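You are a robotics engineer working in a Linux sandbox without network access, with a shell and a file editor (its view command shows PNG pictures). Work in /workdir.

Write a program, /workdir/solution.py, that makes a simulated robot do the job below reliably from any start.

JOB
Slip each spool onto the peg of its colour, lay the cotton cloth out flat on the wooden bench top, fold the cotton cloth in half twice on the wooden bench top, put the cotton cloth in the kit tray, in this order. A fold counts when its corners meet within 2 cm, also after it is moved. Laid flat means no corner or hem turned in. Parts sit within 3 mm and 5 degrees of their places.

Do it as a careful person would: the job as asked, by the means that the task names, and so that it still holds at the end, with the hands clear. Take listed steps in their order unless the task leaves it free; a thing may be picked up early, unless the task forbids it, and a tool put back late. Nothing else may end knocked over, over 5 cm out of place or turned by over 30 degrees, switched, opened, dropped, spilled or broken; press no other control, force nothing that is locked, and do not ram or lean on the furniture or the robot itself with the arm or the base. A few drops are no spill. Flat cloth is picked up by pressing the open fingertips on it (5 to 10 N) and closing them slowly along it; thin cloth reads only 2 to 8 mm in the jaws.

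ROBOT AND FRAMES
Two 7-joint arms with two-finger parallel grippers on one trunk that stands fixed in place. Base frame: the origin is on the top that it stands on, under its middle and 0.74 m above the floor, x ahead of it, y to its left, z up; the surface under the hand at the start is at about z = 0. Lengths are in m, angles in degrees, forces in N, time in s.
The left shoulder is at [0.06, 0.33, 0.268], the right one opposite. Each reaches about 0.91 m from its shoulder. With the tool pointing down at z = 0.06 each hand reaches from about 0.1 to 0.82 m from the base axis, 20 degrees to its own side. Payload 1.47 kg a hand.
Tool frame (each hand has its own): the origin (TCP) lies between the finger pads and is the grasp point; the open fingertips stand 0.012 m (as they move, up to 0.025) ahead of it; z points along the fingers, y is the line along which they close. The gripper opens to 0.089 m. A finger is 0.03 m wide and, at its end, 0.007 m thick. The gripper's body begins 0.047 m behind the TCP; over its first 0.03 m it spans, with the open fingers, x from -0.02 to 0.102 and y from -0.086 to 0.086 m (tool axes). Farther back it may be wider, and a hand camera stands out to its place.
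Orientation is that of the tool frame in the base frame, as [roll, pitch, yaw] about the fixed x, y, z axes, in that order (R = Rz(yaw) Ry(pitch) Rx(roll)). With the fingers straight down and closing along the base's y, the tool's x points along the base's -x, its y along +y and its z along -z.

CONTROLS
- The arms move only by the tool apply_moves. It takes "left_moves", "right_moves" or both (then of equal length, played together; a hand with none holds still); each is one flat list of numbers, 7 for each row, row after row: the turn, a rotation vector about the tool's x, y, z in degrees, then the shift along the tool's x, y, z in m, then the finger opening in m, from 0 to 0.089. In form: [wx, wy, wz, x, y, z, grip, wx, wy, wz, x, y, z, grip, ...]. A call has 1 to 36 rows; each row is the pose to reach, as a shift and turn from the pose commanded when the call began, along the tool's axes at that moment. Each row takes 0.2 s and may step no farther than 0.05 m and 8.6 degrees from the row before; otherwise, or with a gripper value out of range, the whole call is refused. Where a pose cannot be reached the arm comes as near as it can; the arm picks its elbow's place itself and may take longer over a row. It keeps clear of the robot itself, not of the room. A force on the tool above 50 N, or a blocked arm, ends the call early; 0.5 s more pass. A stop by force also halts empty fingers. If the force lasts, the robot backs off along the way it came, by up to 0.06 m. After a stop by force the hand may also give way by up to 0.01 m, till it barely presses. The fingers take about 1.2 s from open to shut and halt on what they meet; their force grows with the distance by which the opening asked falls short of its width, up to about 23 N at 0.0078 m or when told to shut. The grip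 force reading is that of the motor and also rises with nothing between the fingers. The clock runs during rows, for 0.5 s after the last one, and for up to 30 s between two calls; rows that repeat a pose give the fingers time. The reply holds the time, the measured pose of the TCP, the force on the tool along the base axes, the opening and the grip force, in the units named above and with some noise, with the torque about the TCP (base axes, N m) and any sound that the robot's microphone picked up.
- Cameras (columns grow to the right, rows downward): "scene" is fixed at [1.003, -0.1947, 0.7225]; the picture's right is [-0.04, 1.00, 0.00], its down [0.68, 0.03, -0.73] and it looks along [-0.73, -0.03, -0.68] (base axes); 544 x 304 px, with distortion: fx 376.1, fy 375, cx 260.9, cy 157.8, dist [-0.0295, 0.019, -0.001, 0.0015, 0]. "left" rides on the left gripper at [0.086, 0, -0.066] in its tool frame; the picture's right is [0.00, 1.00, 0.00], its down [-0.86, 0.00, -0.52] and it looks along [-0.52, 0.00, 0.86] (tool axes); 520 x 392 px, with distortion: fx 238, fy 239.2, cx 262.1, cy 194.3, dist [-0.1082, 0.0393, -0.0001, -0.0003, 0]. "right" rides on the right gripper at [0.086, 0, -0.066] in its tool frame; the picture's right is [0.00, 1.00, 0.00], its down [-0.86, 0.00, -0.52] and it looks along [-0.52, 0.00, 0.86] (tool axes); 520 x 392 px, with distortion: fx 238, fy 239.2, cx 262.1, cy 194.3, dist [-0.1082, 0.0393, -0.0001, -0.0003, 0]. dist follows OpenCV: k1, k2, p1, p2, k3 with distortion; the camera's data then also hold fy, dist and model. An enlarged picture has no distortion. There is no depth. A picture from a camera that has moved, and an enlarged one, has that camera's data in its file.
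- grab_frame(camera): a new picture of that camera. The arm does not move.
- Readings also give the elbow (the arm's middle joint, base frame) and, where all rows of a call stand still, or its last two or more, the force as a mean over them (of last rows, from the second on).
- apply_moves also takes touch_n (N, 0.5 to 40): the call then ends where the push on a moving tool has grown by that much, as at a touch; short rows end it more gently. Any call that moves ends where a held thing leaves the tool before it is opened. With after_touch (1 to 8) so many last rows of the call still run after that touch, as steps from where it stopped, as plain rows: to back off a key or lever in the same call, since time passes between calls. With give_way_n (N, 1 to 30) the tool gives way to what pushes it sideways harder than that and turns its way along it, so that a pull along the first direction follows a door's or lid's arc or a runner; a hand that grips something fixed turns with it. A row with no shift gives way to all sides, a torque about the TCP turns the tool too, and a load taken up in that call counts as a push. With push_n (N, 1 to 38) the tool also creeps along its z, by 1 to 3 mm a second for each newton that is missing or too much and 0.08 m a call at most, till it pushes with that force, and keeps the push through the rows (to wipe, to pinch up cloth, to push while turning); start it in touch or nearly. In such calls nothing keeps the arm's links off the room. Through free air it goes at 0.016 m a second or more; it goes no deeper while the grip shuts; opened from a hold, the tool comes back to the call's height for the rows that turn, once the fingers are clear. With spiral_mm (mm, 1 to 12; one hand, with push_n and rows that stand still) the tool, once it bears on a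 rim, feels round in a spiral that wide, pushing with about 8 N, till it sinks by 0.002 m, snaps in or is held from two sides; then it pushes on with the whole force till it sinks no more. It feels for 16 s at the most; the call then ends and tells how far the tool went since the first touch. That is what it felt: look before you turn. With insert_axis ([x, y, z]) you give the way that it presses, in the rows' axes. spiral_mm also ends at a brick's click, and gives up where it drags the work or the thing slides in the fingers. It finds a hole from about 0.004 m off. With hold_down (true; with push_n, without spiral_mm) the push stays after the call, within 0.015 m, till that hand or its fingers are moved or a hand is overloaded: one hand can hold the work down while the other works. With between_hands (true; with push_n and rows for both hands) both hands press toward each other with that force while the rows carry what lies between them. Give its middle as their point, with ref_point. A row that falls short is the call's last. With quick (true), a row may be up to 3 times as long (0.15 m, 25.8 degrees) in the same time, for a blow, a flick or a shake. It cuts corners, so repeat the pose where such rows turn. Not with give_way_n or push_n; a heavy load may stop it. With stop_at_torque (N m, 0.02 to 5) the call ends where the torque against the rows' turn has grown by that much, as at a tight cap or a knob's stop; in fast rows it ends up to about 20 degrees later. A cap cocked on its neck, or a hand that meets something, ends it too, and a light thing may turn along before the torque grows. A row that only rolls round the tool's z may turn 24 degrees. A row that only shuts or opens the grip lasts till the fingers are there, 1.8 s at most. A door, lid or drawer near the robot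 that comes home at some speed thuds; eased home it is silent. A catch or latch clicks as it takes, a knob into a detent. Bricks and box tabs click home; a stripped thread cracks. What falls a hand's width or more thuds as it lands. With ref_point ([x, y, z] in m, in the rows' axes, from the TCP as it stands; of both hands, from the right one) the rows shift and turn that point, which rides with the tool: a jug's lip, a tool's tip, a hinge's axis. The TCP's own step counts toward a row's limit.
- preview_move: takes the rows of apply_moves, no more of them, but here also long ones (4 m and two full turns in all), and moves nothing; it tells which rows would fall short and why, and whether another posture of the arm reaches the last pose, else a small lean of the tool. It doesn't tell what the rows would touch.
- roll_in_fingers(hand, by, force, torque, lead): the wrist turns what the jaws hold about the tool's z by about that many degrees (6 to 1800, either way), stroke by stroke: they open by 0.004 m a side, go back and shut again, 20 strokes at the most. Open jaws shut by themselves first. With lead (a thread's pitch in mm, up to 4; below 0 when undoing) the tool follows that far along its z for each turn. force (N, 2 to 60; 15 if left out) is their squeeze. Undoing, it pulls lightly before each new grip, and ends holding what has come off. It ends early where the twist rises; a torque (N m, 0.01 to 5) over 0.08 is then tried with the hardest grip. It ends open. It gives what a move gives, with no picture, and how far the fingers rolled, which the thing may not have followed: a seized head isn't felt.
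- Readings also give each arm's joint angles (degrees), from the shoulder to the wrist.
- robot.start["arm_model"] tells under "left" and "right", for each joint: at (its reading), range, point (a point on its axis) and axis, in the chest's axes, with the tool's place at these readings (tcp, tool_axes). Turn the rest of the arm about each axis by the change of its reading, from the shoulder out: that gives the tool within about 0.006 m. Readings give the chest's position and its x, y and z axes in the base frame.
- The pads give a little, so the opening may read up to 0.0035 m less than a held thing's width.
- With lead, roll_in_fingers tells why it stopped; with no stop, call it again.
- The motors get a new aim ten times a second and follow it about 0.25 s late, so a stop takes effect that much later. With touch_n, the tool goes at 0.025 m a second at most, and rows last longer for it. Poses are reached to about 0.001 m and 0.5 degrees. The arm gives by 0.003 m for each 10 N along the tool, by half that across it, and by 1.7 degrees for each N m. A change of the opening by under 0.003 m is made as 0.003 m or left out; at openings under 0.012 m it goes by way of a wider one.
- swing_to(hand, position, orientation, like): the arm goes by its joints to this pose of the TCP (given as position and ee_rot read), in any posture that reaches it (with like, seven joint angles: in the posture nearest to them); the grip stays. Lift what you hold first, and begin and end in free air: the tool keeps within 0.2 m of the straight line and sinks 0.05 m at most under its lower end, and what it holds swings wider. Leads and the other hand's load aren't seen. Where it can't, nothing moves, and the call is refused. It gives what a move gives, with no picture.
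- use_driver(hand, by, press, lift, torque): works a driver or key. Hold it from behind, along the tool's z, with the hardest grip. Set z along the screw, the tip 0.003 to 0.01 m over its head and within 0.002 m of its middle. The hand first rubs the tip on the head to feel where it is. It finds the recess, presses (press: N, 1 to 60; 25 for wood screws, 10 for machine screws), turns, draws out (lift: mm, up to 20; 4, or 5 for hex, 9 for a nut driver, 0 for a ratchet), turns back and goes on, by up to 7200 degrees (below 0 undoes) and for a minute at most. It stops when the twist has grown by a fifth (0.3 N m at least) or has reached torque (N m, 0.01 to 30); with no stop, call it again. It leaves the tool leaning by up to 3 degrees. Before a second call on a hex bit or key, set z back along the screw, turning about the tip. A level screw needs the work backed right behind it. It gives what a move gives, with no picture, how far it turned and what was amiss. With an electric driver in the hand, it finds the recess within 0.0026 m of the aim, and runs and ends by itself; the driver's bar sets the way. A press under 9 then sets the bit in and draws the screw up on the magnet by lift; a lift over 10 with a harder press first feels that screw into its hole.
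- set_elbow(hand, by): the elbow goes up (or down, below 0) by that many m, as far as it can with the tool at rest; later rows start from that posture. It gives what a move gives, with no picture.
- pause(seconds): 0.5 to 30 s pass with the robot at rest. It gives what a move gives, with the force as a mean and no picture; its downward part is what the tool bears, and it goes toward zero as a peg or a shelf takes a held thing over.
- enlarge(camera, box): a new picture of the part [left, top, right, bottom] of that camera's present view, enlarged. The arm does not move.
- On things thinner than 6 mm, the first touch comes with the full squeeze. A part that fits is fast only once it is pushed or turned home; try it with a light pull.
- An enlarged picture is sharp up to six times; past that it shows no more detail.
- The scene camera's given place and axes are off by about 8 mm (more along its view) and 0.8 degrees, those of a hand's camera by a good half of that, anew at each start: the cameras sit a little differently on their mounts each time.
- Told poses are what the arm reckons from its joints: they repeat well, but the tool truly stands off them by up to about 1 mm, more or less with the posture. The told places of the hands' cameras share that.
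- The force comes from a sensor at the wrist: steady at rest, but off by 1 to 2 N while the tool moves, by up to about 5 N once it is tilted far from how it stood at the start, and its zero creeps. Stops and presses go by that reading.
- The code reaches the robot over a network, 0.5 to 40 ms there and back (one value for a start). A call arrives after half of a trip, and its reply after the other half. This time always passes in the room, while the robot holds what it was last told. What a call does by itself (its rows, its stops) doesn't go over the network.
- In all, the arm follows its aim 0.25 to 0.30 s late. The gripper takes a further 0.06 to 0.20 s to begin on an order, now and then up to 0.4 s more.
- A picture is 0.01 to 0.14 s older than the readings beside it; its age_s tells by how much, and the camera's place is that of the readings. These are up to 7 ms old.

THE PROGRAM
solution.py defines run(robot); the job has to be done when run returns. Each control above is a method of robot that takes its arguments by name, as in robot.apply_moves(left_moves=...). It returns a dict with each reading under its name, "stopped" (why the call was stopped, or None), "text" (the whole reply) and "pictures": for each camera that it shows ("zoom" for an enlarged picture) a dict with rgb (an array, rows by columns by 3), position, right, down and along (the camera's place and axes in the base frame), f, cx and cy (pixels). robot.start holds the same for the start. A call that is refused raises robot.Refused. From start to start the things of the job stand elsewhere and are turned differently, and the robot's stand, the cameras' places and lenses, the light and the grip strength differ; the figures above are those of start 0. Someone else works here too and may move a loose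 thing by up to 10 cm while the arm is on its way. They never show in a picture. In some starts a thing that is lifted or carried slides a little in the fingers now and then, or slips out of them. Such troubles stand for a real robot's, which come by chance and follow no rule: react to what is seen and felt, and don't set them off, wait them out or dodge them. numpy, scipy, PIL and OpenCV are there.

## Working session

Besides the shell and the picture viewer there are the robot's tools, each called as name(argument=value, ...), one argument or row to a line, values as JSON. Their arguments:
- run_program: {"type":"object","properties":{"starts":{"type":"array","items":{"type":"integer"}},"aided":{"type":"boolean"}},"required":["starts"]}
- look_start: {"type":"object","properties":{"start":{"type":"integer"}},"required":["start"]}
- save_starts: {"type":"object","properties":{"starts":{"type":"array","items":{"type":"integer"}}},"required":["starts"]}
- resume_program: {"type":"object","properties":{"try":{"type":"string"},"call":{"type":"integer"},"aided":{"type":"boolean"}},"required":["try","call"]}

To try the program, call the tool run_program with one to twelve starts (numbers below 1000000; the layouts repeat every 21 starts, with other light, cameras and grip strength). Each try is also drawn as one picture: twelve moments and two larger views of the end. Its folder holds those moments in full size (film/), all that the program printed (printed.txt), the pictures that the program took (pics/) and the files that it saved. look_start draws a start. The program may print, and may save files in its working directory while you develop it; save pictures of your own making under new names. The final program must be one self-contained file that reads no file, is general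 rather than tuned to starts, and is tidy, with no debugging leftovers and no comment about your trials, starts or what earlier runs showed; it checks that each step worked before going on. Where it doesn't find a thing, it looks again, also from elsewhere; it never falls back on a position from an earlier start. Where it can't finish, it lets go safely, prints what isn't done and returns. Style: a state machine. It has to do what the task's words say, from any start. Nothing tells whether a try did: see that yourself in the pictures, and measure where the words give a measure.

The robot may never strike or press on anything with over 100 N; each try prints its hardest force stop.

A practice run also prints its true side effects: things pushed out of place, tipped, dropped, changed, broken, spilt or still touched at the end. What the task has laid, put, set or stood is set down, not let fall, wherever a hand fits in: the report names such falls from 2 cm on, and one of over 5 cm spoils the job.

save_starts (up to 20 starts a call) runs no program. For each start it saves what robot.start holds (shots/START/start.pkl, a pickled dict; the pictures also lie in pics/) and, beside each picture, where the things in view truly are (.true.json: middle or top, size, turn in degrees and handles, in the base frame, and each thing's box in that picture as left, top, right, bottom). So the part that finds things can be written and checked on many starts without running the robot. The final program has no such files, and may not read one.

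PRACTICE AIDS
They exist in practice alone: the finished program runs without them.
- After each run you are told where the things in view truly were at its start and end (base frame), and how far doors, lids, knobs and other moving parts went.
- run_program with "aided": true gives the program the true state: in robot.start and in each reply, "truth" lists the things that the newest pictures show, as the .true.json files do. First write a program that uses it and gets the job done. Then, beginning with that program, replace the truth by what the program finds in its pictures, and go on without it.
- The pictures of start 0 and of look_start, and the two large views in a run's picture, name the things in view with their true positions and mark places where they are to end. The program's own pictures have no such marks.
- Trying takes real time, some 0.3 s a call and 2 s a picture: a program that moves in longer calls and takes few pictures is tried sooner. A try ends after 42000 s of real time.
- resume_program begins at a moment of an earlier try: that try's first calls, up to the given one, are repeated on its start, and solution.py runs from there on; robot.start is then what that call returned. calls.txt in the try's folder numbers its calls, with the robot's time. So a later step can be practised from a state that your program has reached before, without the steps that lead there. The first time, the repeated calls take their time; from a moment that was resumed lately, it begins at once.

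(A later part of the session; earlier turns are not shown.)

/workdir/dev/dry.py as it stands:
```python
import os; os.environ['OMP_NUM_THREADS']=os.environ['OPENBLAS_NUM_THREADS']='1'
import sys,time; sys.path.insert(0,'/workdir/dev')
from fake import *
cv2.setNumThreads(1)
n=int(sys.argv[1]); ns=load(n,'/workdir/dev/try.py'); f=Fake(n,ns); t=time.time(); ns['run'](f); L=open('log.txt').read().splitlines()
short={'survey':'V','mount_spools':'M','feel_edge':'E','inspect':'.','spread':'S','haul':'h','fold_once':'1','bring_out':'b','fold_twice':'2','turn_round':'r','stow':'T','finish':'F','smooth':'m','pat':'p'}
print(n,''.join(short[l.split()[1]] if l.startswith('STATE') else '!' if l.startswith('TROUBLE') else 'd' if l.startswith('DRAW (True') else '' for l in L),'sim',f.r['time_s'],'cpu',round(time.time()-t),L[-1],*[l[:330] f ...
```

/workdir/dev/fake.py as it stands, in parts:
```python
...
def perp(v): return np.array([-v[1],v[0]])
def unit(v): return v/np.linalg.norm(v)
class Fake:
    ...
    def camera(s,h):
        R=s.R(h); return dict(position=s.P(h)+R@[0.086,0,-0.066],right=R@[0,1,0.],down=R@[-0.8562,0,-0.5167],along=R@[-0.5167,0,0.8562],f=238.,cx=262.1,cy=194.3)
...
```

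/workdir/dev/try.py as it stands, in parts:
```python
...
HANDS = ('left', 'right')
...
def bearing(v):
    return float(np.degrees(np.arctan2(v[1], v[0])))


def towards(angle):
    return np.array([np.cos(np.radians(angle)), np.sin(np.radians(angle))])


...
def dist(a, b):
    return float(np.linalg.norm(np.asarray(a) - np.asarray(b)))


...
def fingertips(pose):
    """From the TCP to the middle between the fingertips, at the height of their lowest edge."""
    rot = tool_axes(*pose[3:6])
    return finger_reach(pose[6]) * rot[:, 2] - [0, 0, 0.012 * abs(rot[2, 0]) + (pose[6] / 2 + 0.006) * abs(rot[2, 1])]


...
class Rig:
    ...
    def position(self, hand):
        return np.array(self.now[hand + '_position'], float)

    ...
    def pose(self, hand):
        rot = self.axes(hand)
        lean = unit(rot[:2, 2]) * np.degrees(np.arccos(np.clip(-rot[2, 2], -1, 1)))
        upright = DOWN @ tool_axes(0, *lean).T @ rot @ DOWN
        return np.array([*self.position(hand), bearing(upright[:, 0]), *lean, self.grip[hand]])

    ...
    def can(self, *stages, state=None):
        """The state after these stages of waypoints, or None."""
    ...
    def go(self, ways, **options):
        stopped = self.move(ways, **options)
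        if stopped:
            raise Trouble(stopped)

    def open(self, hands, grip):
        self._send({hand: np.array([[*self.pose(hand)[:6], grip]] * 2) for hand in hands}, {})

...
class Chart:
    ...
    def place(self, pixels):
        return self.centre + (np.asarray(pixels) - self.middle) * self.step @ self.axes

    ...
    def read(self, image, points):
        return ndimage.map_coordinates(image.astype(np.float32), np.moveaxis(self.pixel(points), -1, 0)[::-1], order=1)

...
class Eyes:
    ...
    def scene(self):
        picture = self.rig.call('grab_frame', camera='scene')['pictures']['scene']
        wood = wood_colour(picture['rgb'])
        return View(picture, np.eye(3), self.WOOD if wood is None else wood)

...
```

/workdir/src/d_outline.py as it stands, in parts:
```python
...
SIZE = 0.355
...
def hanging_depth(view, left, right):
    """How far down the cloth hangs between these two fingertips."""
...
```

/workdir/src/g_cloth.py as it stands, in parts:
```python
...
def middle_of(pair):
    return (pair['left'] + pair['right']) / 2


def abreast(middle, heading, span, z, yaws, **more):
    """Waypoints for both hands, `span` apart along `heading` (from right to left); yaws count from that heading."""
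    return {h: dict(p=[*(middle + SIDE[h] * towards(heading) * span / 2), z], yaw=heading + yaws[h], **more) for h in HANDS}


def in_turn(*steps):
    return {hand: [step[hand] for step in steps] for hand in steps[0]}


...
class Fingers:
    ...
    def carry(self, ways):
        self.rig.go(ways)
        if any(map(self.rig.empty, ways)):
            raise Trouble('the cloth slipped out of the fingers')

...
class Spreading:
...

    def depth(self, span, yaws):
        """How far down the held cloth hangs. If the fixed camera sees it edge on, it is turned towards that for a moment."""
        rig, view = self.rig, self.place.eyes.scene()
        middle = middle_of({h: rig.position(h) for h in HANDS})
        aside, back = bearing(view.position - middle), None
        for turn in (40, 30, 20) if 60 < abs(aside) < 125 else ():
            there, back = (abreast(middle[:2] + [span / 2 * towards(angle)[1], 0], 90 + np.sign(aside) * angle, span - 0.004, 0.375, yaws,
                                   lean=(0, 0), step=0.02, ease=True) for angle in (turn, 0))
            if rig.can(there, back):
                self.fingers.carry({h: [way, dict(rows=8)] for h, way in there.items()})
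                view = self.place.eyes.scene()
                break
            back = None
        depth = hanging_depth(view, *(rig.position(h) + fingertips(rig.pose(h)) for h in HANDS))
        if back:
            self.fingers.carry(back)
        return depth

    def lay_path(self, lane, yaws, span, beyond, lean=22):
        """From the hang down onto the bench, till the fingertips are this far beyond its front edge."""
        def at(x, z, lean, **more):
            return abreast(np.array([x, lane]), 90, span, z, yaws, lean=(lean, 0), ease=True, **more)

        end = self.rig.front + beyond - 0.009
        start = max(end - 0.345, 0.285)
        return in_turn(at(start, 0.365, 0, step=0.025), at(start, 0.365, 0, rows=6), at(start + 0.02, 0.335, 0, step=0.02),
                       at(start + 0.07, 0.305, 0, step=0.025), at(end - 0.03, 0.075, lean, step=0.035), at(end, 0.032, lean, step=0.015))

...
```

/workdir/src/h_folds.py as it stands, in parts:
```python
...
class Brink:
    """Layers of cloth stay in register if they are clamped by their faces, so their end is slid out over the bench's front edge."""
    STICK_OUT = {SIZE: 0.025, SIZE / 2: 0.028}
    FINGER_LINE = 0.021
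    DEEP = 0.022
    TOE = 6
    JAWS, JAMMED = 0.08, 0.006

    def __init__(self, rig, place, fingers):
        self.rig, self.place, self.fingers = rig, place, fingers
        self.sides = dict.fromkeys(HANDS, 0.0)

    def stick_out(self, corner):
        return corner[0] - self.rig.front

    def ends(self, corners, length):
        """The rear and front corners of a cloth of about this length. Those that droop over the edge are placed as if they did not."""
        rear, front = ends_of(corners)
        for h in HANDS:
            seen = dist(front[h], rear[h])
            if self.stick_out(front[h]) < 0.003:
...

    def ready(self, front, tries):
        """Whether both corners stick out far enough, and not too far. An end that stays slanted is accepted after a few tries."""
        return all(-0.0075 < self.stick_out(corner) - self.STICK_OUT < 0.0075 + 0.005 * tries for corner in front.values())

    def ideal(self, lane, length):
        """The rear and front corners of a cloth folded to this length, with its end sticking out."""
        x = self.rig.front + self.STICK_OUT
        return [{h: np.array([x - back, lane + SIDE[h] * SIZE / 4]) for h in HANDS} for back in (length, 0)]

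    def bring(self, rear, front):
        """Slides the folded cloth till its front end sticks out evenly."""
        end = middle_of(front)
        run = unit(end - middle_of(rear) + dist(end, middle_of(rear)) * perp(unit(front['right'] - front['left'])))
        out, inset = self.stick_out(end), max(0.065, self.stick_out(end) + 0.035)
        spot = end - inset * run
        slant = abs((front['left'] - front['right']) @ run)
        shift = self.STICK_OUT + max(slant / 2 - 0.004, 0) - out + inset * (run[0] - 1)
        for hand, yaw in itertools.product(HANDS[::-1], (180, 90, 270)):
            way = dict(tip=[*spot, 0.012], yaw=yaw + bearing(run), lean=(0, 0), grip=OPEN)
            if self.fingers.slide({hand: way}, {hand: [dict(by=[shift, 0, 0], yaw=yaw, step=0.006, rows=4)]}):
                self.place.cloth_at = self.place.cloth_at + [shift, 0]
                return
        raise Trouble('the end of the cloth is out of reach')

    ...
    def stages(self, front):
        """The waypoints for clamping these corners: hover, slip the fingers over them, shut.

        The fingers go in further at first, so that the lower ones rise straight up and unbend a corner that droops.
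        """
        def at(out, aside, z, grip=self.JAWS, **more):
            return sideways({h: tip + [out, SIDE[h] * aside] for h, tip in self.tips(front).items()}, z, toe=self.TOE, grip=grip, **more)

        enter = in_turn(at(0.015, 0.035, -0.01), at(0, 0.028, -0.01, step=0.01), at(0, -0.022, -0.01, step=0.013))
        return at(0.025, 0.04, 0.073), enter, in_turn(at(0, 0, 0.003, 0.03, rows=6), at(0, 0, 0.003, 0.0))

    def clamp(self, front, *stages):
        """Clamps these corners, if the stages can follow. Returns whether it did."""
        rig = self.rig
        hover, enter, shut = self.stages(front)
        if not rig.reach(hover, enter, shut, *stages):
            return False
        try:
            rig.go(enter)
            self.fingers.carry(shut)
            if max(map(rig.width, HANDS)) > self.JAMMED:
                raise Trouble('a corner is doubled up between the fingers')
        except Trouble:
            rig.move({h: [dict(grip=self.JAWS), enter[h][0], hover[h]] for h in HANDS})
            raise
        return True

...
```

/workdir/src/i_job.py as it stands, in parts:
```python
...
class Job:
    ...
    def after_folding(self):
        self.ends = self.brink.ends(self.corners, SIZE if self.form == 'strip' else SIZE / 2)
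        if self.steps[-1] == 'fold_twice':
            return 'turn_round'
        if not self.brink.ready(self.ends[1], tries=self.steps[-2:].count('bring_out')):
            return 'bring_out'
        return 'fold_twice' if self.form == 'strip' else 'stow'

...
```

```bash
cd /workdir; python3 - <<'E'
import re
def sub(f,a,b):
    s=open(f).read(); assert s.count(a)==1,(f,a,s.count(a)); open(f,'w').write(s.replace(a,b))
s=open('src/g_cloth.py').read(); a=s.index('    def depth(self, span, yaws):'); b=s.index('    def lay_path(self,')
s=s[:a]+'''    def depth(self, span, yaws):
        """How far down the held cloth hangs. If the fixed camera sees it edge on, it is first turned towards that camera."""
        def turned(angle):
            centre = middle[:2] + [span / 2 * abs(towards(angle)[1]), 0]
            return abreast(centre, 90 + angle, span - 0.004, 0.375, yaws, lean=(0, 0), step=0.02, ease=True)

        rig, view = self.rig, self.place.eyes.scene()
        middle = middle_of({h: rig.position(h) for h in HANDS})
        aside = bearing(view.position - middle)
        for angle in np.copysign((40, 30, 20), aside) if 60 < abs(aside) < 125 else ():
            if rig.can(turned(angle), turned(0)):
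                self.fingers.carry(in_turn(turned(angle), dict.fromkeys(HANDS, dict(rows=8))))
                view = self.place.eyes.scene()
                break
        return hanging_depth(view, *(rig.position(h) + fingertips(rig.pose(h)) for h in HANDS))

'''+s[b:]
open('src/g_cloth.py','w').write(s)
f='src/h_folds.py'
sub(f,'''    STICK_OUT = {SIZE: 0.025, SIZE / 2: 0.028}
''','')
sub(f,'''    def stick_out(self, corner):
        return corner[0] - self.rig.front
''','''    def stick_out(self, corner):
        return corner[0] - self.rig.front

    @staticmethod
    def wanted(length):
        """How far a cloth folded to this length is to stick out. Of four layers, the shortest ends further back than of two."""
        return 0.025 if length > 0.75 * SIZE else 0.028
''')
sub(f,'''    def ready(self, front, tries):''','''    def ready(self, rear, front, tries):''')
sub(f,'''        return all(-0.0075 < self.stick_out(corner) - self.STICK_OUT < 0.0075 + 0.005 * tries for corner in front.values())
''','''        errors = [self.stick_out(front[h]) - self.wanted(dist(front[h], rear[h])) for h in HANDS]
        return min(errors) > -0.005 - 0.001 * tries and max(errors) < 0.007 + 0.005 * tries
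''')
sub(f,'x = self.rig.front + self.STICK_OUT','x = self.rig.front + self.wanted(length)')
sub(f,'''        end = middle_of(front)
        run = unit(end - middle_of(rear) + dist(end, middle_of(rear)) * perp(unit(front['right'] - front['left'])))
''','''        end, length = middle_of(front), dist(middle_of(front), middle_of(rear))
        run = unit(end - middle_of(rear) + length * perp(unit(front['right'] - front['left'])))
''')
sub(f,'shift = self.STICK_OUT + max(slant / 2 - 0.004, 0)','shift = self.wanted(length) + max(slant / 2 - 0.003, 0)')
sub(f,"at(0, 0.028, -0.01, step=0.01), at(0, -0.022, -0.01, step=0.013))","at(0.003, 0.028, -0.01, step=0.01), at(0.003, -0.022, -0.01, step=0.013))")
sub(f,"            rig.go(enter)\n","            rig.go(enter, touch_n=12)\n")
sub('src/i_job.py',"self.brink.ready(self.ends[1], tries=","self.brink.ready(*self.ends, tries=")
E
cat src/c_kit.py src/f_spools.py; sed -n 1,200p dev/fake.py
```

```text
# ---------------------------------------------------------------- finding the tray and the spools

COLOURS = {'purple': (0.11, 0.72), 'green': (-0.62, -0.12), 'yellow': (0.01, -0.61), 'red': (0.62, 0.08)}
CREAM = (-0.1, 0.02)
TRAY_FLOOR, SPOOL_TOP = 0.006, 0.048
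PEG_PITCH = 0.06


def fit_circle(chart, inner, centre, radius, slack):
    """The middle of a circle of about this radius within which `inner` is high."""
    rays = np.array([towards(a) for a in range(0, 360, 6)])
    for reach in (slack, slack / 2):
        radii = radius + np.linspace(-reach, reach, 41)
        fall = -np.gradient(chart.read(inner, centre + rays[:, None] * radii[:, None]), axis=1)
        edge, terms = radii[fall.argmax(1)], np.c_[rays, np.ones(len(rays))]
        weight = sharp = np.clip(fall.max(1), 1e-6, np.median(fall.max(1)) + 1e-6)
        for _ in range(8):
            fit = np.linalg.lstsq(terms * weight[:, None], edge * weight, rcond=None)[0]
            weight = sharp / np.hypot(1, (terms @ fit - edge) / 0.0003)
        centre, radius = centre + fit[:2], fit[2]
    return centre


def find_spools(view, centre, half, z=SPOOL_TOP):
    """Upright spools with their top at this height: an even cream ring round a dark hole."""
    chart = Chart(centre, half, float(np.clip(half / 200, 0.0004, 0.0012)))
    rgb, inside = view.sample(chart.points, z)
    light = np.log(blur(rgb, 0.7).min(-1))
    ring = chart.ring_mean(light, 0.0075, 0.0135)
    rough = np.sqrt(np.maximum(chart.ring_mean(light ** 2, 0.0075, 0.0135) - ring ** 2, 0))
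    cream = (off_tint(chart.ring_mean(rgb, 0.0075, 0.0135), CREAM) < 0.15) & (chart.ring_mean(inside, 0, 0.0135) > 0.99)
    score = np.minimum(ring - chart.ring_mean(light, 0, 0.004), 0.9) - 3 * rough
    return [fit_circle(chart, -blur(np.exp(light), 1), point, 0.005, 0.0025) for point in chart.peaks(score * cream, 0.15, 0.02)]


def find_discs(view, centre, half):
    """The coloured discs at the feet of empty pegs, as (place, colour)."""
    chart = Chart(centre, half, float(np.clip(half / 150, 0.0005, 0.0015)))
    rgb = blur(view.sample(chart.points, TRAY_FLOOR + 0.001)[0], 1)
    found = []
    for colour, wanted in COLOURS.items():
        match = off_tint(rgb, wanted) < 0.3
        score = chart.ring_mean(match, 0, 0.018) - chart.ring_mean(match, 0.024, 0.03)
        for point in chart.peaks(score, 0.72, 0.03):
            found.append((fit_circle(chart, tint(rgb) @ unit(wanted), point, 0.021, 0.004), colour))
    return found


def twine_colour(view, spot):
    """The colour on the side of an upright spool that faces the camera, or None."""
    facing = bearing(view.position[:2] - spot)
    around = np.array([[spot + 0.014 * towards(facing + a) for a in range(-50, 51, 5)]] * 12)
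    rgb = view.sample(around, np.linspace(TRAY_FLOOR + 0.006, SPOOL_TOP - 0.01, 12)[:, None])[0]
    shares = {colour: np.mean(off_tint(rgb, wanted) < 0.33) for colour, wanted in COLOURS.items()}
    colour = max(shares, key=shares.get)
    return colour if shares[colour] > 0.3 else None


def find_toppled(view, centre, half, colour, peg):
    """The middle of a spool of this colour that lies on its side away from its peg, and the likelier heading of its axis."""
    chart = Chart(centre, half, half / 200)
    twine = off_tint(blur(view.sample(chart.points, TRAY_FLOOR + 0.02)[0], 1), COLOURS[colour]) < 0.33
    twine &= np.linalg.norm(chart.points - peg, axis=-1) > 0.03
    twine = cv2.morphologyEx(twine.astype(np.uint8), cv2.MORPH_OPEN, disc(0.004 / chart.step))
    for contour in sorted(cv2.findContours(twine, cv2.RETR_EXTERNAL, cv2.CHAIN_APPROX_NONE)[0], key=cv2.contourArea, reverse=True):
        if 0.0005 < cv2.contourArea(contour) * chart.step ** 2 < 0.002:
            box = chart.place(cv2.boxPoints(cv2.minAreaRect(contour)))
            return box.mean(0), bearing(max(np.diff(box, axis=0), key=np.linalg.norm))
    raise Trouble(f'the {colour} spool is not in view')


class Tray:
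    """The kit tray, placed by its row of pegs. `across` points from the pegs to the large compartment."""

    def __init__(self, pegs, colours, across):
        self.pegs, self.colours = dict(zip(colours, pegs)), colours
        self.along = unit(pegs[-1] - pegs[0])
        self.across = perp(self.along) * np.sign(perp(self.along) @ across)
        self.row = np.mean(pegs, axis=0)
        self.centre = self.row + 0.1275 * self.across
        self.bay = self.row + 0.159 * self.across
        self.filled, self.loose = [], []

    def distance(self, points):
        """How far these points are outside the tray."""
        local = np.abs((np.asarray(points) - self.centre) @ np.array([self.along, self.across]).T)
        return np.linalg.norm(np.maximum(local - [0.131, 0.161], 0), axis=-1)

    def holds(self, points):
        """Whether all of these points are in the large compartment."""
        return np.abs((points - self.bay) @ np.array([self.along, self.across]).T).max() < 0.138

    def rim_balls(self):
        """The rim, as rows of place and radius."""
        corners = self.centre + np.array([[1, 1], [-1, 1], [-1, -1], [1, -1]]) * [0.128, 0.158] @ [self.along, self.across]
        rim = np.vstack([np.linspace(a, b, 30, endpoint=False) for a, b in zip(corners, np.roll(corners, 1, axis=0))])
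        return [[*point, 0.014, 0.008] for point in rim]

    def spool_balls(self):
        return [[*peg, 0.036, 0.02] for peg in self.pegs.values()]


def find_tray(view, centre, half, before=None):
    """The tray with its filled pegs and loose spools, or None. `before` tells the colours of pegs that are covered."""
    spools = find_spools(view, centre, half)
    marks = [(point, colour) for point, colour in find_discs(view, centre, half) if all(dist(point, s) > 0.012 for s in spools)]
    marks += [(point, None) for point in spools if before]
    best, most = None, 2.5
    for ((a, _), (b, _)), (i, j) in itertools.product(itertools.permutations(marks, 2), itertools.combinations(range(4), 2)):
        if abs(dist(a, b) - (j - i) * PEG_PITCH) > 0.01:
            continue
        slots = a + np.outer(np.arange(4) - i, (b - a) / (j - i))
        hits = {k: mark for k, slot in enumerate(slots) for mark in marks if dist(mark[0], slot) < 0.007}
        colours = before.colours if before else [colour for _, colour in hits.values()]
        if len(set(colours)) < 4 or any(colour not in (None, colours[k]) for k, (_, colour) in hits.items()):
            continue
        step, first = np.polyfit(list(hits), [point for point, _ in hits.values()], 1)
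        pegs = first + np.outer(np.arange(4) - 1.5, unit(step) * PEG_PITCH) + 1.5 * step
        loose = [s for s in spools if np.linalg.norm(pegs - s, axis=1).min() > 0.007]
        if before:
            side = perp(step) * np.sign(perp(before.along) @ before.across)
            worth = len(hits) - dist(pegs, list(before.pegs.values()))
        else:
            side, worth = sum((s - first for s in loose), np.zeros(2)), len(hits) * bool(loose)
        if worth > most:
            best, most = Tray(pegs, colours, side), worth
            best.filled, best.loose = [colours[k] for k, (_, colour) in hits.items() if colour is None], loose
    return best


# ---------------------------------------------------------------- putting spools on pegs

class Spools:
    """Heights here are those of the middle of the finger pads."""
    LOOK, CARRY, OVER_PEG, HOLD = 0.135, 0.104, 0.09, 0.04
    SEATED = 0.06
    JAWS = 0.056
    TILTS = range(0, 33, 4)
    TIP_UP = 76

    def __init__(self, rig, place):
        self.rig, self.place, self.eyes = rig, place, place.eyes
        self.hand = min(HANDS, key=lambda h: dist(rig.arm[h].base, place.tray.centre))

    def way(self, spot, z, tilt, **more):
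        """The pads over this spot, with the fingers tilted towards the arm's base."""
        azimuth = self.rig.arm[self.hand].azimuth(spot)
        lean = -tilt * towards(azimuth)
        return dict(p=[*spot, z] - 0.012 * tool_axes(azimuth + 180, *lean)[:, 2], yaw=azimuth + 180, lean=lean, **more)

    def height(self):
        return self.rig.position(self.hand)[2] + 0.012 * self.rig.axes(self.hand)[2, 2]

    def tilt_for(self, *spots):
        """The least tilt with which the hand can go down at each of these spots in turn."""
        for tilt in self.TILTS:
            if self.rig.can({self.hand: [self.way(spot, z, tilt) for spot in spots for z in (self.CARRY, self.HOLD, self.CARRY + 0.01)]}):
                return tilt
        raise Trouble('a spool or its peg is out of reach')

    def holds(self):
        return self.rig.grip[self.hand] < 0.01 and 0.026 < self.rig.width(self.hand) < 0.04

    def mount(self, spot):
        """Takes the spool that stands at about this spot to the peg of its colour."""
        rig, hand = self.rig, self.hand
        if not any(self.place.alone(hand, self.way(spot, self.LOOK, tilt, grip=self.JAWS)) for tilt in self.TILTS):
            raise Trouble('a spool is out of reach')
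        view = self.eyes.close(hand, spot, 0.035, (TRAY_FLOOR, SPOOL_TOP))
        spot = min(find_spools(view, spot, 0.035), key=lambda seen: dist(seen, spot), default=None)
        colour = None if spot is None else twine_colour(view, spot)
        if colour is None:
            raise Trouble('the spool is not where it was')
        tilt = self.tilt_for(spot, self.place.tray.pegs[colour])
        rig.go({hand: [self.way(spot, self.CARRY, tilt), self.way(spot, 0.068, tilt, step=0.02)]})
        rig.go({hand: self.way(spot, self.HOLD, tilt, step=0.005)}, touch_n=7)
        rig.move({hand: dict(grip=0.0)})
        try:
            self.deliver(colour, tilt)
        except Trouble:
            self.put_down(tilt)
            raise
        rig.move({hand: dict(grip=0.045)})
        rig.go({hand: dict(z=self.CARRY + 0.012)})

    def deliver(self, colour, tilt):
        rig, hand = self.rig, self.hand
        for _ in range(3):
            if not self.holds():
                raise Trouble('no spool in the fingers')
            peg = self.place.tray.pegs[colour]
            rig.go({hand: [dict(z=max(rig.position(hand)[2], self.CARRY + 0.012)), self.way(peg, self.CARRY, tilt)]})
            view = self.eyes.close(hand, peg, 0.04, (TRAY_FLOOR,))
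            found = [seen for seen, own in find_discs(view, peg, 0.05) if own == colour]
            if not found:
                self.place.see_tray(hand, grip=0.0)
            elif self.slip_on(found[0], tilt):
                return
        raise Trouble('the spool does not go onto its peg')

    def slip_on(self, peg, tilt):
        rig, hand = self.rig, self.hand
        rig.go({hand: [self.way(peg, self.CARRY - 0.004, tilt), dict(rows=2)]})
        for force in (3, 9):
            if self.height() > self.SEATED:
                rig.move({hand: dict(z=0.05, step=0.004)}, touch_n=force)
        if self.height() > self.SEATED and self.holds():
            rig.move({hand: dict(rows=4)}, push_n=8, spiral_mm=5, insert_axis=(-rig.axes(hand)[2]).tolist())
        if self.HOLD + 0.004 < self.height() < 0.079:
            rig.move({hand: dict(z=0.05, step=0.004)}, touch_n=6)
        return self.holds() and self.height() < self.SEATED

    def put_down(self, tilt):
        """Stands a spool that is still in the fingers on a free part of the tray's floor."""
        rig, hand, tray = self.rig, self.hand, self.place.tray
        if self.holds():
            spots = [tray.bay + 0.07 * (i * tray.along + j * tray.across) for i, j in itertools.product((-1, 0, 1), repeat=2)]
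            spots.sort(key=lambda spot: -min([dist(spot, other) for other in tray.loose], default=0))
            for spot in spots:
                ways = [dict(z=max(rig.position(hand)[2], self.CARRY + 0.012)), self.way(spot, self.CARRY, tilt)]
                if rig.can({hand: ways}, {hand: dict(z=0.045)}):
                    rig.move({hand: ways})
                    break
            rig.move({hand: dict(z=0.045, step=0.005)}, touch_n=3)
        rig.move({hand: dict(grip=self.JAWS)})

    def stand_up(self, view, colour):
        """Takes a toppled spool round its twine, tips it upright by leaning the hand the other way, and stands it in the tray."""
        tray = self.place.tray
        spot, _ = find_toppled(view, tray.centre, 0.3, colour, tray.pegs[colour])
        spot, axis = find_toppled(self.place.look(spot, 0.06), spot, 0.06, colour, tray.pegs[colour])
        with self.rig.minding(tray.spool_balls()):
            lean = self.take_toppled(spot, axis) or self.take_toppled(spot, axis + 90)
            if not lean:
                raise Trouble('the fingers did not get hold of the toppled spool')
            try:
                self.stand(self.TIP_UP - lean)
            except Trouble:
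                self.put_down(0)
                raise

    def take_toppled(self, spot, axis):
        """Grips across this axis with the fingers leaning along it. Returns that lean if they hold the spool."""
        rig, hand = self.rig, self.hand
        for lean, yaw in itertools.product((28, 20, 14), (axis, axis + 180)):
            way = dict(tip=[*(spot + 0.005 * towards(yaw)), 0.011], yaw=yaw, lean=lean * towards(yaw), grip=self.JAWS, step=0.005)
            if self.place.alone(hand, at_height(way, 0.06), {hand: way}):
                rig.move({hand: way}, touch_n=4)
                rig.move({hand: dict(grip=0.0)})
                held = self.holds()
                rig.go({hand: [dict(grip=0.0 if held else self.JAWS), dict(z=0.1, step=0.02)]})
                return lean if held else None
        raise Trouble('the toppled spool is out of reach')

    def stand(self, lean):
        rig, hand, bay = self.rig, self.hand, self.place.tray.bay
        for turn in (180, 135, -135, 90, -90, 45, -45, 25, -25):
            yaw = rig.arm[hand].azimuth(bay) + turn
            way = dict(tip=[*(bay - 0.04 * towards(yaw)), 0.01], yaw=yaw, lean=-lean * towards(yaw), step=0.004)
            off = {hand: [dict(grip=self.JAWS), dict(by=[*(0.03 * towards(yaw)), 0.045], step=0.015), dict(z=0.14)]}
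            if self.place.alone(hand, at_height(way, 0.09), {hand: way}, off):
                rig.go({hand: at_height(way, 0.042, step=0.015)})
                rig.move({hand: way}, touch_n=3)
                rig.move({hand: dict(grip=self.JAWS)})
                return rig.go(off)
        raise Trouble('there is no way to stand the spool up')
# kinematic stand-in for the robot with a crude renderer and a scripted cloth, to catch errors offline
import pickle,numpy as np,json,glob,os,sys,cv2
from scipy.spatial.transform import Rotation
from world import world
WOOD=np.array([205.,171,140]); HANDS=('left','right')
def tinted(t,g): return WOOD*g*np.exp([t[0],0,t[1]])
def tw(a): return np.array([np.cos(np.radians(a)),np.sin(np.radians(a))])
def perp(v): return np.array([-v[1],v[0]])
def unit(v): return v/np.linalg.norm(v)
class Fake:
    class Refused(Exception): pass
    def __init__(s,n,ns):
        s.start=pickle.load(open(f'/workdir/shots/{n}/start.pkl','rb')); s.ns=ns; s.w=w=world(n); s.rng=np.random.default_rng(n)
        s.r=dict(s.start); s.r['pictures']={}
        s.arm={h:ns['Arm'](h,s.start['arm_model'][h],np.array(s.start['chest position'])) for h in HANDS}
        t=cv2.GaussianBlur(s.rng.normal(size=(1200,1200)).astype(np.float32),(0,0),2.0); s.tex=1+0.035*t/t.std()
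        u=tw(w['yaw']); v=perp(u); s.cols=list(ns['COLOURS'].values())
        s.pegs=[w['tray']+0.1275*v+a*u for a in (.09,.03,-.03,-.09)]
        sp=[]
        for p in w['spools']:
            if all(np.linalg.norm(np.subtract(p,q))>0.02 for q in sp): sp.append(np.array(p))
        s.lying={3:float(os.environ['TOPPLE'])} if os.environ.get('TOPPLE') else {}; s.spools=sp; s.held={h:None for h in HANDS}; s.lays=0; s.closed={}
        c=np.array(w['cloth']['own_corners'])[:,:2]; s.hem(c[2],c[3],0.13); s.log=[]
    def hem(s,a,b,depth):
        e=unit(b-a); n=perp(e); s.poly=np.array([a,b,b+n*0.06,(a+b)/2+n*depth*0.8,a+n*0.06]); s.origin=(a+b)/2; s.e=e
    def rect(s,c,t,L,W,e,origin):
        p=perp(t); s.poly=np.array([c+t*L/2*i+p*W/2*j for i,j in ((1,-1),(1,1),(-1,1),(-1,-1))]); s.e=e; s.origin=origin
    def R(s,h): return Rotation.from_euler('xyz',s.r[h+'_ee_rot'],degrees=True).as_matrix()
    def P(s,h): return np.array(s.r[h+'_position'])
    def _set(s,h,p,R,q):
        s.r[h+'_position']=list(p); s.r[h+'_ee_rot']=list(Rotation.from_matrix(R).as_euler('xyz',degrees=True)); s.r[h+'_joint angles']=list(q)
    def swing_to(s,hand,position,orientation,like):
        s._set(hand,position,Rotation.from_euler('xyz',orientation,degrees=True).as_matrix(),like); s.r['time_s']=round(s.r['time_s']+3.5,1); return dict(s.r)
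    def apply_moves(s,left_moves=None,right_moves=None,**o):
        tag=s.ns['Dev'].tag; before={h:(s.P(h),s.R(h)) for h in HANDS}; released=[]
        if left_moves and right_moves: assert len(left_moves)==len(right_moves)
        for h,m in (('left',left_moves),('right',right_moves)):
            if m is None: continue
            m=np.array(m).reshape(-1,7); p0=s.P(h); R0=s.R(h); q=np.array(s.r[h+'_joint angles']); pp,Rp=p0,R0; assert len(m)<=36
            if tag=='spread' and h=='left' and o.get('touch_n',9)<2: m=m.copy(); d=np.linalg.norm(p0-s.P('right')); m[:,3:6]*=(0.329-d)/(0.345-d)
            for row in m:
                p=p0+R0@row[3:6]; R=R0@Rotation.from_rotvec(row[:3],degrees=True).as_matrix()
                assert np.linalg.norm(p-pp)<=0.05 and s.ns['turn_between'](R,Rp)<=8.6,('row too long',np.linalg.norm(p-pp),s.ns['turn_between'](R,Rp))
                q2=s.arm[h].inverse(q,p,R,steps=30); q=q if q2 is None else q2; pp,Rp=p,R
            s._set(h,p,R,q); g=m[-1,6]; pad=(p+0.012*R[:,2])
            if g==0 and s.held[h] is None:
                k=[i for i,x in enumerate(s.spools) if np.linalg.norm(x-pad[:2])<0.01]
                s.held[h]=k[0] if k and tag=='mount_spools' else 'cloth'; s.closed[h]=pad[:2]
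            elif g>0.01 and s.held[h] is not None:
                if s.held[h]=='cloth': released.append(h)
                else: s.spools[s.held[h]]=(before[h][0]+0.012*before[h][1][:,2])[:2]; s.lying.pop(s.held[h],0)
                s.held[h]=None
            s.r[h+'_width']=g if s.held[h] is None else 0.004 if s.held[h]=='cloth' else 0.033; s.r[h+'_gripper_force']=22 if g==0 else 0
            if 'push_n' in o and tag in ('haul','bring_out','turn_round') and (h=='right' or right_moves is None):
                D=R@R0.T; s.poly=(s.poly-p0[:2])@D[:2,:2].T+p[:2]; s.origin=s.poly.mean(0)
        if released:
            mid=np.mean([before[h][0][:2] for h in released],axis=0); X=np.array([1.,0])
            if tag=='spread' and len(released)==2:
                s.lays+=1; s.rect(mid+[0.009-0.325+0.1775,0],X,0.355,0.355,perp(X),mid)
                if s.lays<int(os.environ.get('LAYS',1)): p=s.poly; s.poly=np.array([p[0],p[1]-0.06*perp(X),p[1]-0.12*X,p[2],p[3]])
            elif tag=='spread':
                a,b=s.poly[:2].copy(); d=mid-s.closed[released[0]]; near=np.linalg.norm(a-s.closed[released[0]])<np.linalg.norm(b-s.closed[released[0]])
                if near: a=a+d; b=a+unit(b-a)*min(np.linalg.norm(b-a),0.28)
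                else: b=b+d; a=b+unit(a-b)*min(np.linalg.norm(b-a),0.28)
                s.hem(a,b,0.16)
            elif tag=='fold_once': s.rect(mid+[0,0.01-0.0885],X,0.355,0.177,X,mid)
            elif tag=='fold_twice' and mid[0]>s.w['front']-0.1: pass
            elif tag=='fold_twice': c=np.array([s.poly[:,0].min()+0.089,s.poly[:,1].mean()]); s.rect(c,X,0.177,0.177,X,c)
            elif tag=='stow':
                d=s.ns['Dev'].job.place.tray.bay; t=tw(s.w['yaw']); s.rect(d,t,0.177,0.177,t,d)
        if tag=='feel_edge' and o.get('touch_n')==3:
            s.r['right_position'][0]=s.w['front']+0.0196; return dict(s.r,stopped='touch')
        s.r['time_s']=round(s.r['time_s']+0.5+0.2*(len(left_moves or right_moves)//7),1); return dict(s.r)
    def pause(s,seconds): return dict(s.r)
    def camera(s,h):
        R=s.R(h); return dict(position=s.P(h)+R@[0.086,0,-0.066],right=R@[0,1,0.],down=R@[-0.8562,0,-0.5167],along=R@[-0.5167,0,0.8562],f=238.,cx=262.1,cy=194.3)
    def render(s,c):
        X,Y=np.meshgrid((np.arange(520)-c['cx'])/c['f'],(np.arange(392)-c['cy'])/c['f']); ray=X[...,None]*c['right']+Y[...,None]*c['down']+c['along']
        k=-1/np.minimum(ray[...,2:],-1e-3); at=lambda z:c['position'][:2]+ray[...,:2]*k*(c['position'][2]-z)
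        p=at(0); on=(p[...,0]<s.w['front']+0.011)&(p[...,1]>s.w['right']-0.015); q=np.where(on[...,None],p,at(-0.74)); q=((q+1.2)/0.002).astype(np.float32)
        im=cv2.remap(s.tex,q[...,0],q[...,1],cv2.INTER_LINEAR,borderMode=cv2.BORDER_WRAP)[...,None]*WOOD
        def disc(x,r,z,col):
            d=at(z)-x; im[d[...,0]**2+d[...,1]**2<r*r]=col
        for x,col in zip(s.pegs,s.cols): disc(x,0.021,0.007,tinted(col,0.5))
        p=at(0.003); inside=np.zeros(p.shape[:2],bool)
        for a,b in zip(s.poly,np.roll(s.poly,-1,0)):
            inside^=((a[1]>p[...,1])!=(b[1]>p[...,1]))&(p[...,0]<(b[0]-a[0])*(p[...,1]-a[1])/(b[1]-a[1]+1e-12)+a[0])
        inside&=p[...,0]<s.w['front']+0.021
        white=np.cos(2*np.pi*((p-s.origin)@s.e-0.0045)/0.0236)>0.75
        im[inside]=tinted((-0.45,0.65),0.55); im[inside&white]=tinted((-0.2,0.25),1.1)
        for i,x in enumerate(s.spools):
            if i in s.held.values(): continue
            if i in s.lying:
                d=at(0.026)-x; a=tw(s.lying[i]); u,v=np.abs(d@a),np.abs(d@perp(a)); im[(u<0.021)&(v<0.017)]=tinted((-0.1,0.02),1.2); im[(u<0.0175)&(v<0.0155)]=tinted(s.cols[i],0.5); continue
            for z in (0.008,0.016,0.024,0.032,0.04): disc(x,0.015,z,tinted(s.cols[i],0.5))
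            disc(x,0.017,0.048,tinted((-0.1,0.02),1.2)); disc(x,0.005,0.048,WOOD*0.3)
        return dict(c,rgb=np.clip(cv2.GaussianBlur(im,(0,0),0.6)-4,0,255).astype(np.uint8))
    def grab_frame(s,camera): return dict(stopped=None,pictures={camera:s.start['pictures']['scene'] if camera=='scene' else s.render(s.camera(camera))})
    def enlarge(s,camera,box):
        c=s.camera(camera); k=520/(box[2]-box[0])/1.07; assert min(box)>=0 and box[2]<=520 and box[3]<=392
        c.update(f=238*k,cx=260+(c['cx']-(box[0]+box[2])/2)*k,cy=196+(c['cy']-(box[1]+box[3])/2)*k); return dict(stopped=None,pictures={'zoom':s.render(c)})
def load(n,path='/workdir/solution.py'):
    os.makedirs(f'/tmp/start{n}',exist_ok=True); os.chdir(f'/tmp/start{n}')
    ns={}; exec(compile(open(path).read(),path,'exec'),ns); real=ns["_share"]; ns["hanging_depth"]=lambda *a:real(*a)*0+(0.3 if ns["Dev"].job.visits["spread"]>=int(os.environ.get("BUNCH",0)) else 0.2); return ns
```

```bash
cd /workdir && ls && ls src dev runs | head -120 && cat dev/build.sh && cat dev/dryall.sh
```

```text
__pycache__
dev
pics
runs
shots
solution.py
src
src_027
start0
dev:
a_arms_old.txt
ample.py
b_sight_old.txt
build.sh
chain.py
comp.py
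corner.py
dry.py
dryall.sh
e1.py
e10.py
e11.py
e12.py
e13.py
e14.py
e15.py
e16.py
e17.py
e18.py
e19.py
e2.py
e20.py
e21.py
e22.py
e23.py
e24.py
e25.py
e26.py
e3.py
e38.py
e4.py
e42.py
e5.py
e6.py
e7.py
e8.py
e9.py
edges.py
enter.py
even.py
f1.py
f2.py
fake.py
fake_old.py
flat.py
geo.py
hang.py
hang1.py
hang2.py
hem2.py
hemdata.py
hemfit.py
hemshow.py
hooks.py
hooks_old.py
kin.py
kinO.py
kinS.py
kinT.py
kinU.py
kinV.py
l0.py
land.py
lay.py
layers.py
lays.py
layt.py
lib0.py
lib12.py
m1.png
m2.png
mid.py
mont.py
nospools.py
notch.py
off.py
offs.py
over.py
resume.py
search2.py
search3.py
segcmp.py
segcmp2.py
seq.py
shear.py
sheet.py
spr.py
spr2.py
spr3.py
stats.py
stopafter.py
stows.py
sum.py
t1.py
t2.py
t3.py
t4.py
t5.py
t6.py
t_cal.py
tags.py
top.py
topple.py
trace.py
try.py
v1.png
vis.py
why.py
why2.py
world.py
x.py
zc.py

runs:
004_start2
005_start1
005_start2
005_start8
006_start2
#!/bin/bash
# build.sh        -> dev/try.py (with hooks) ; build.sh dev -> solution.py with hooks ; build.sh final -> solution.py without
cd /workdir; cat src/*.py dev/hooks.py $2 > dev/try.py
[ "$1" = dev ] && cp dev/try.py solution.py
[ "$1" = final ] && cat src/*.py > solution.py
true
#!/bin/bash
cd /workdir; echo ${@:-$(seq 0 20)} | tr ' ' '\n' | xargs -P 2 -I{} sh -c 'python3 dev/dry.py {} 2>&1 | tail -3' | sort -n
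```

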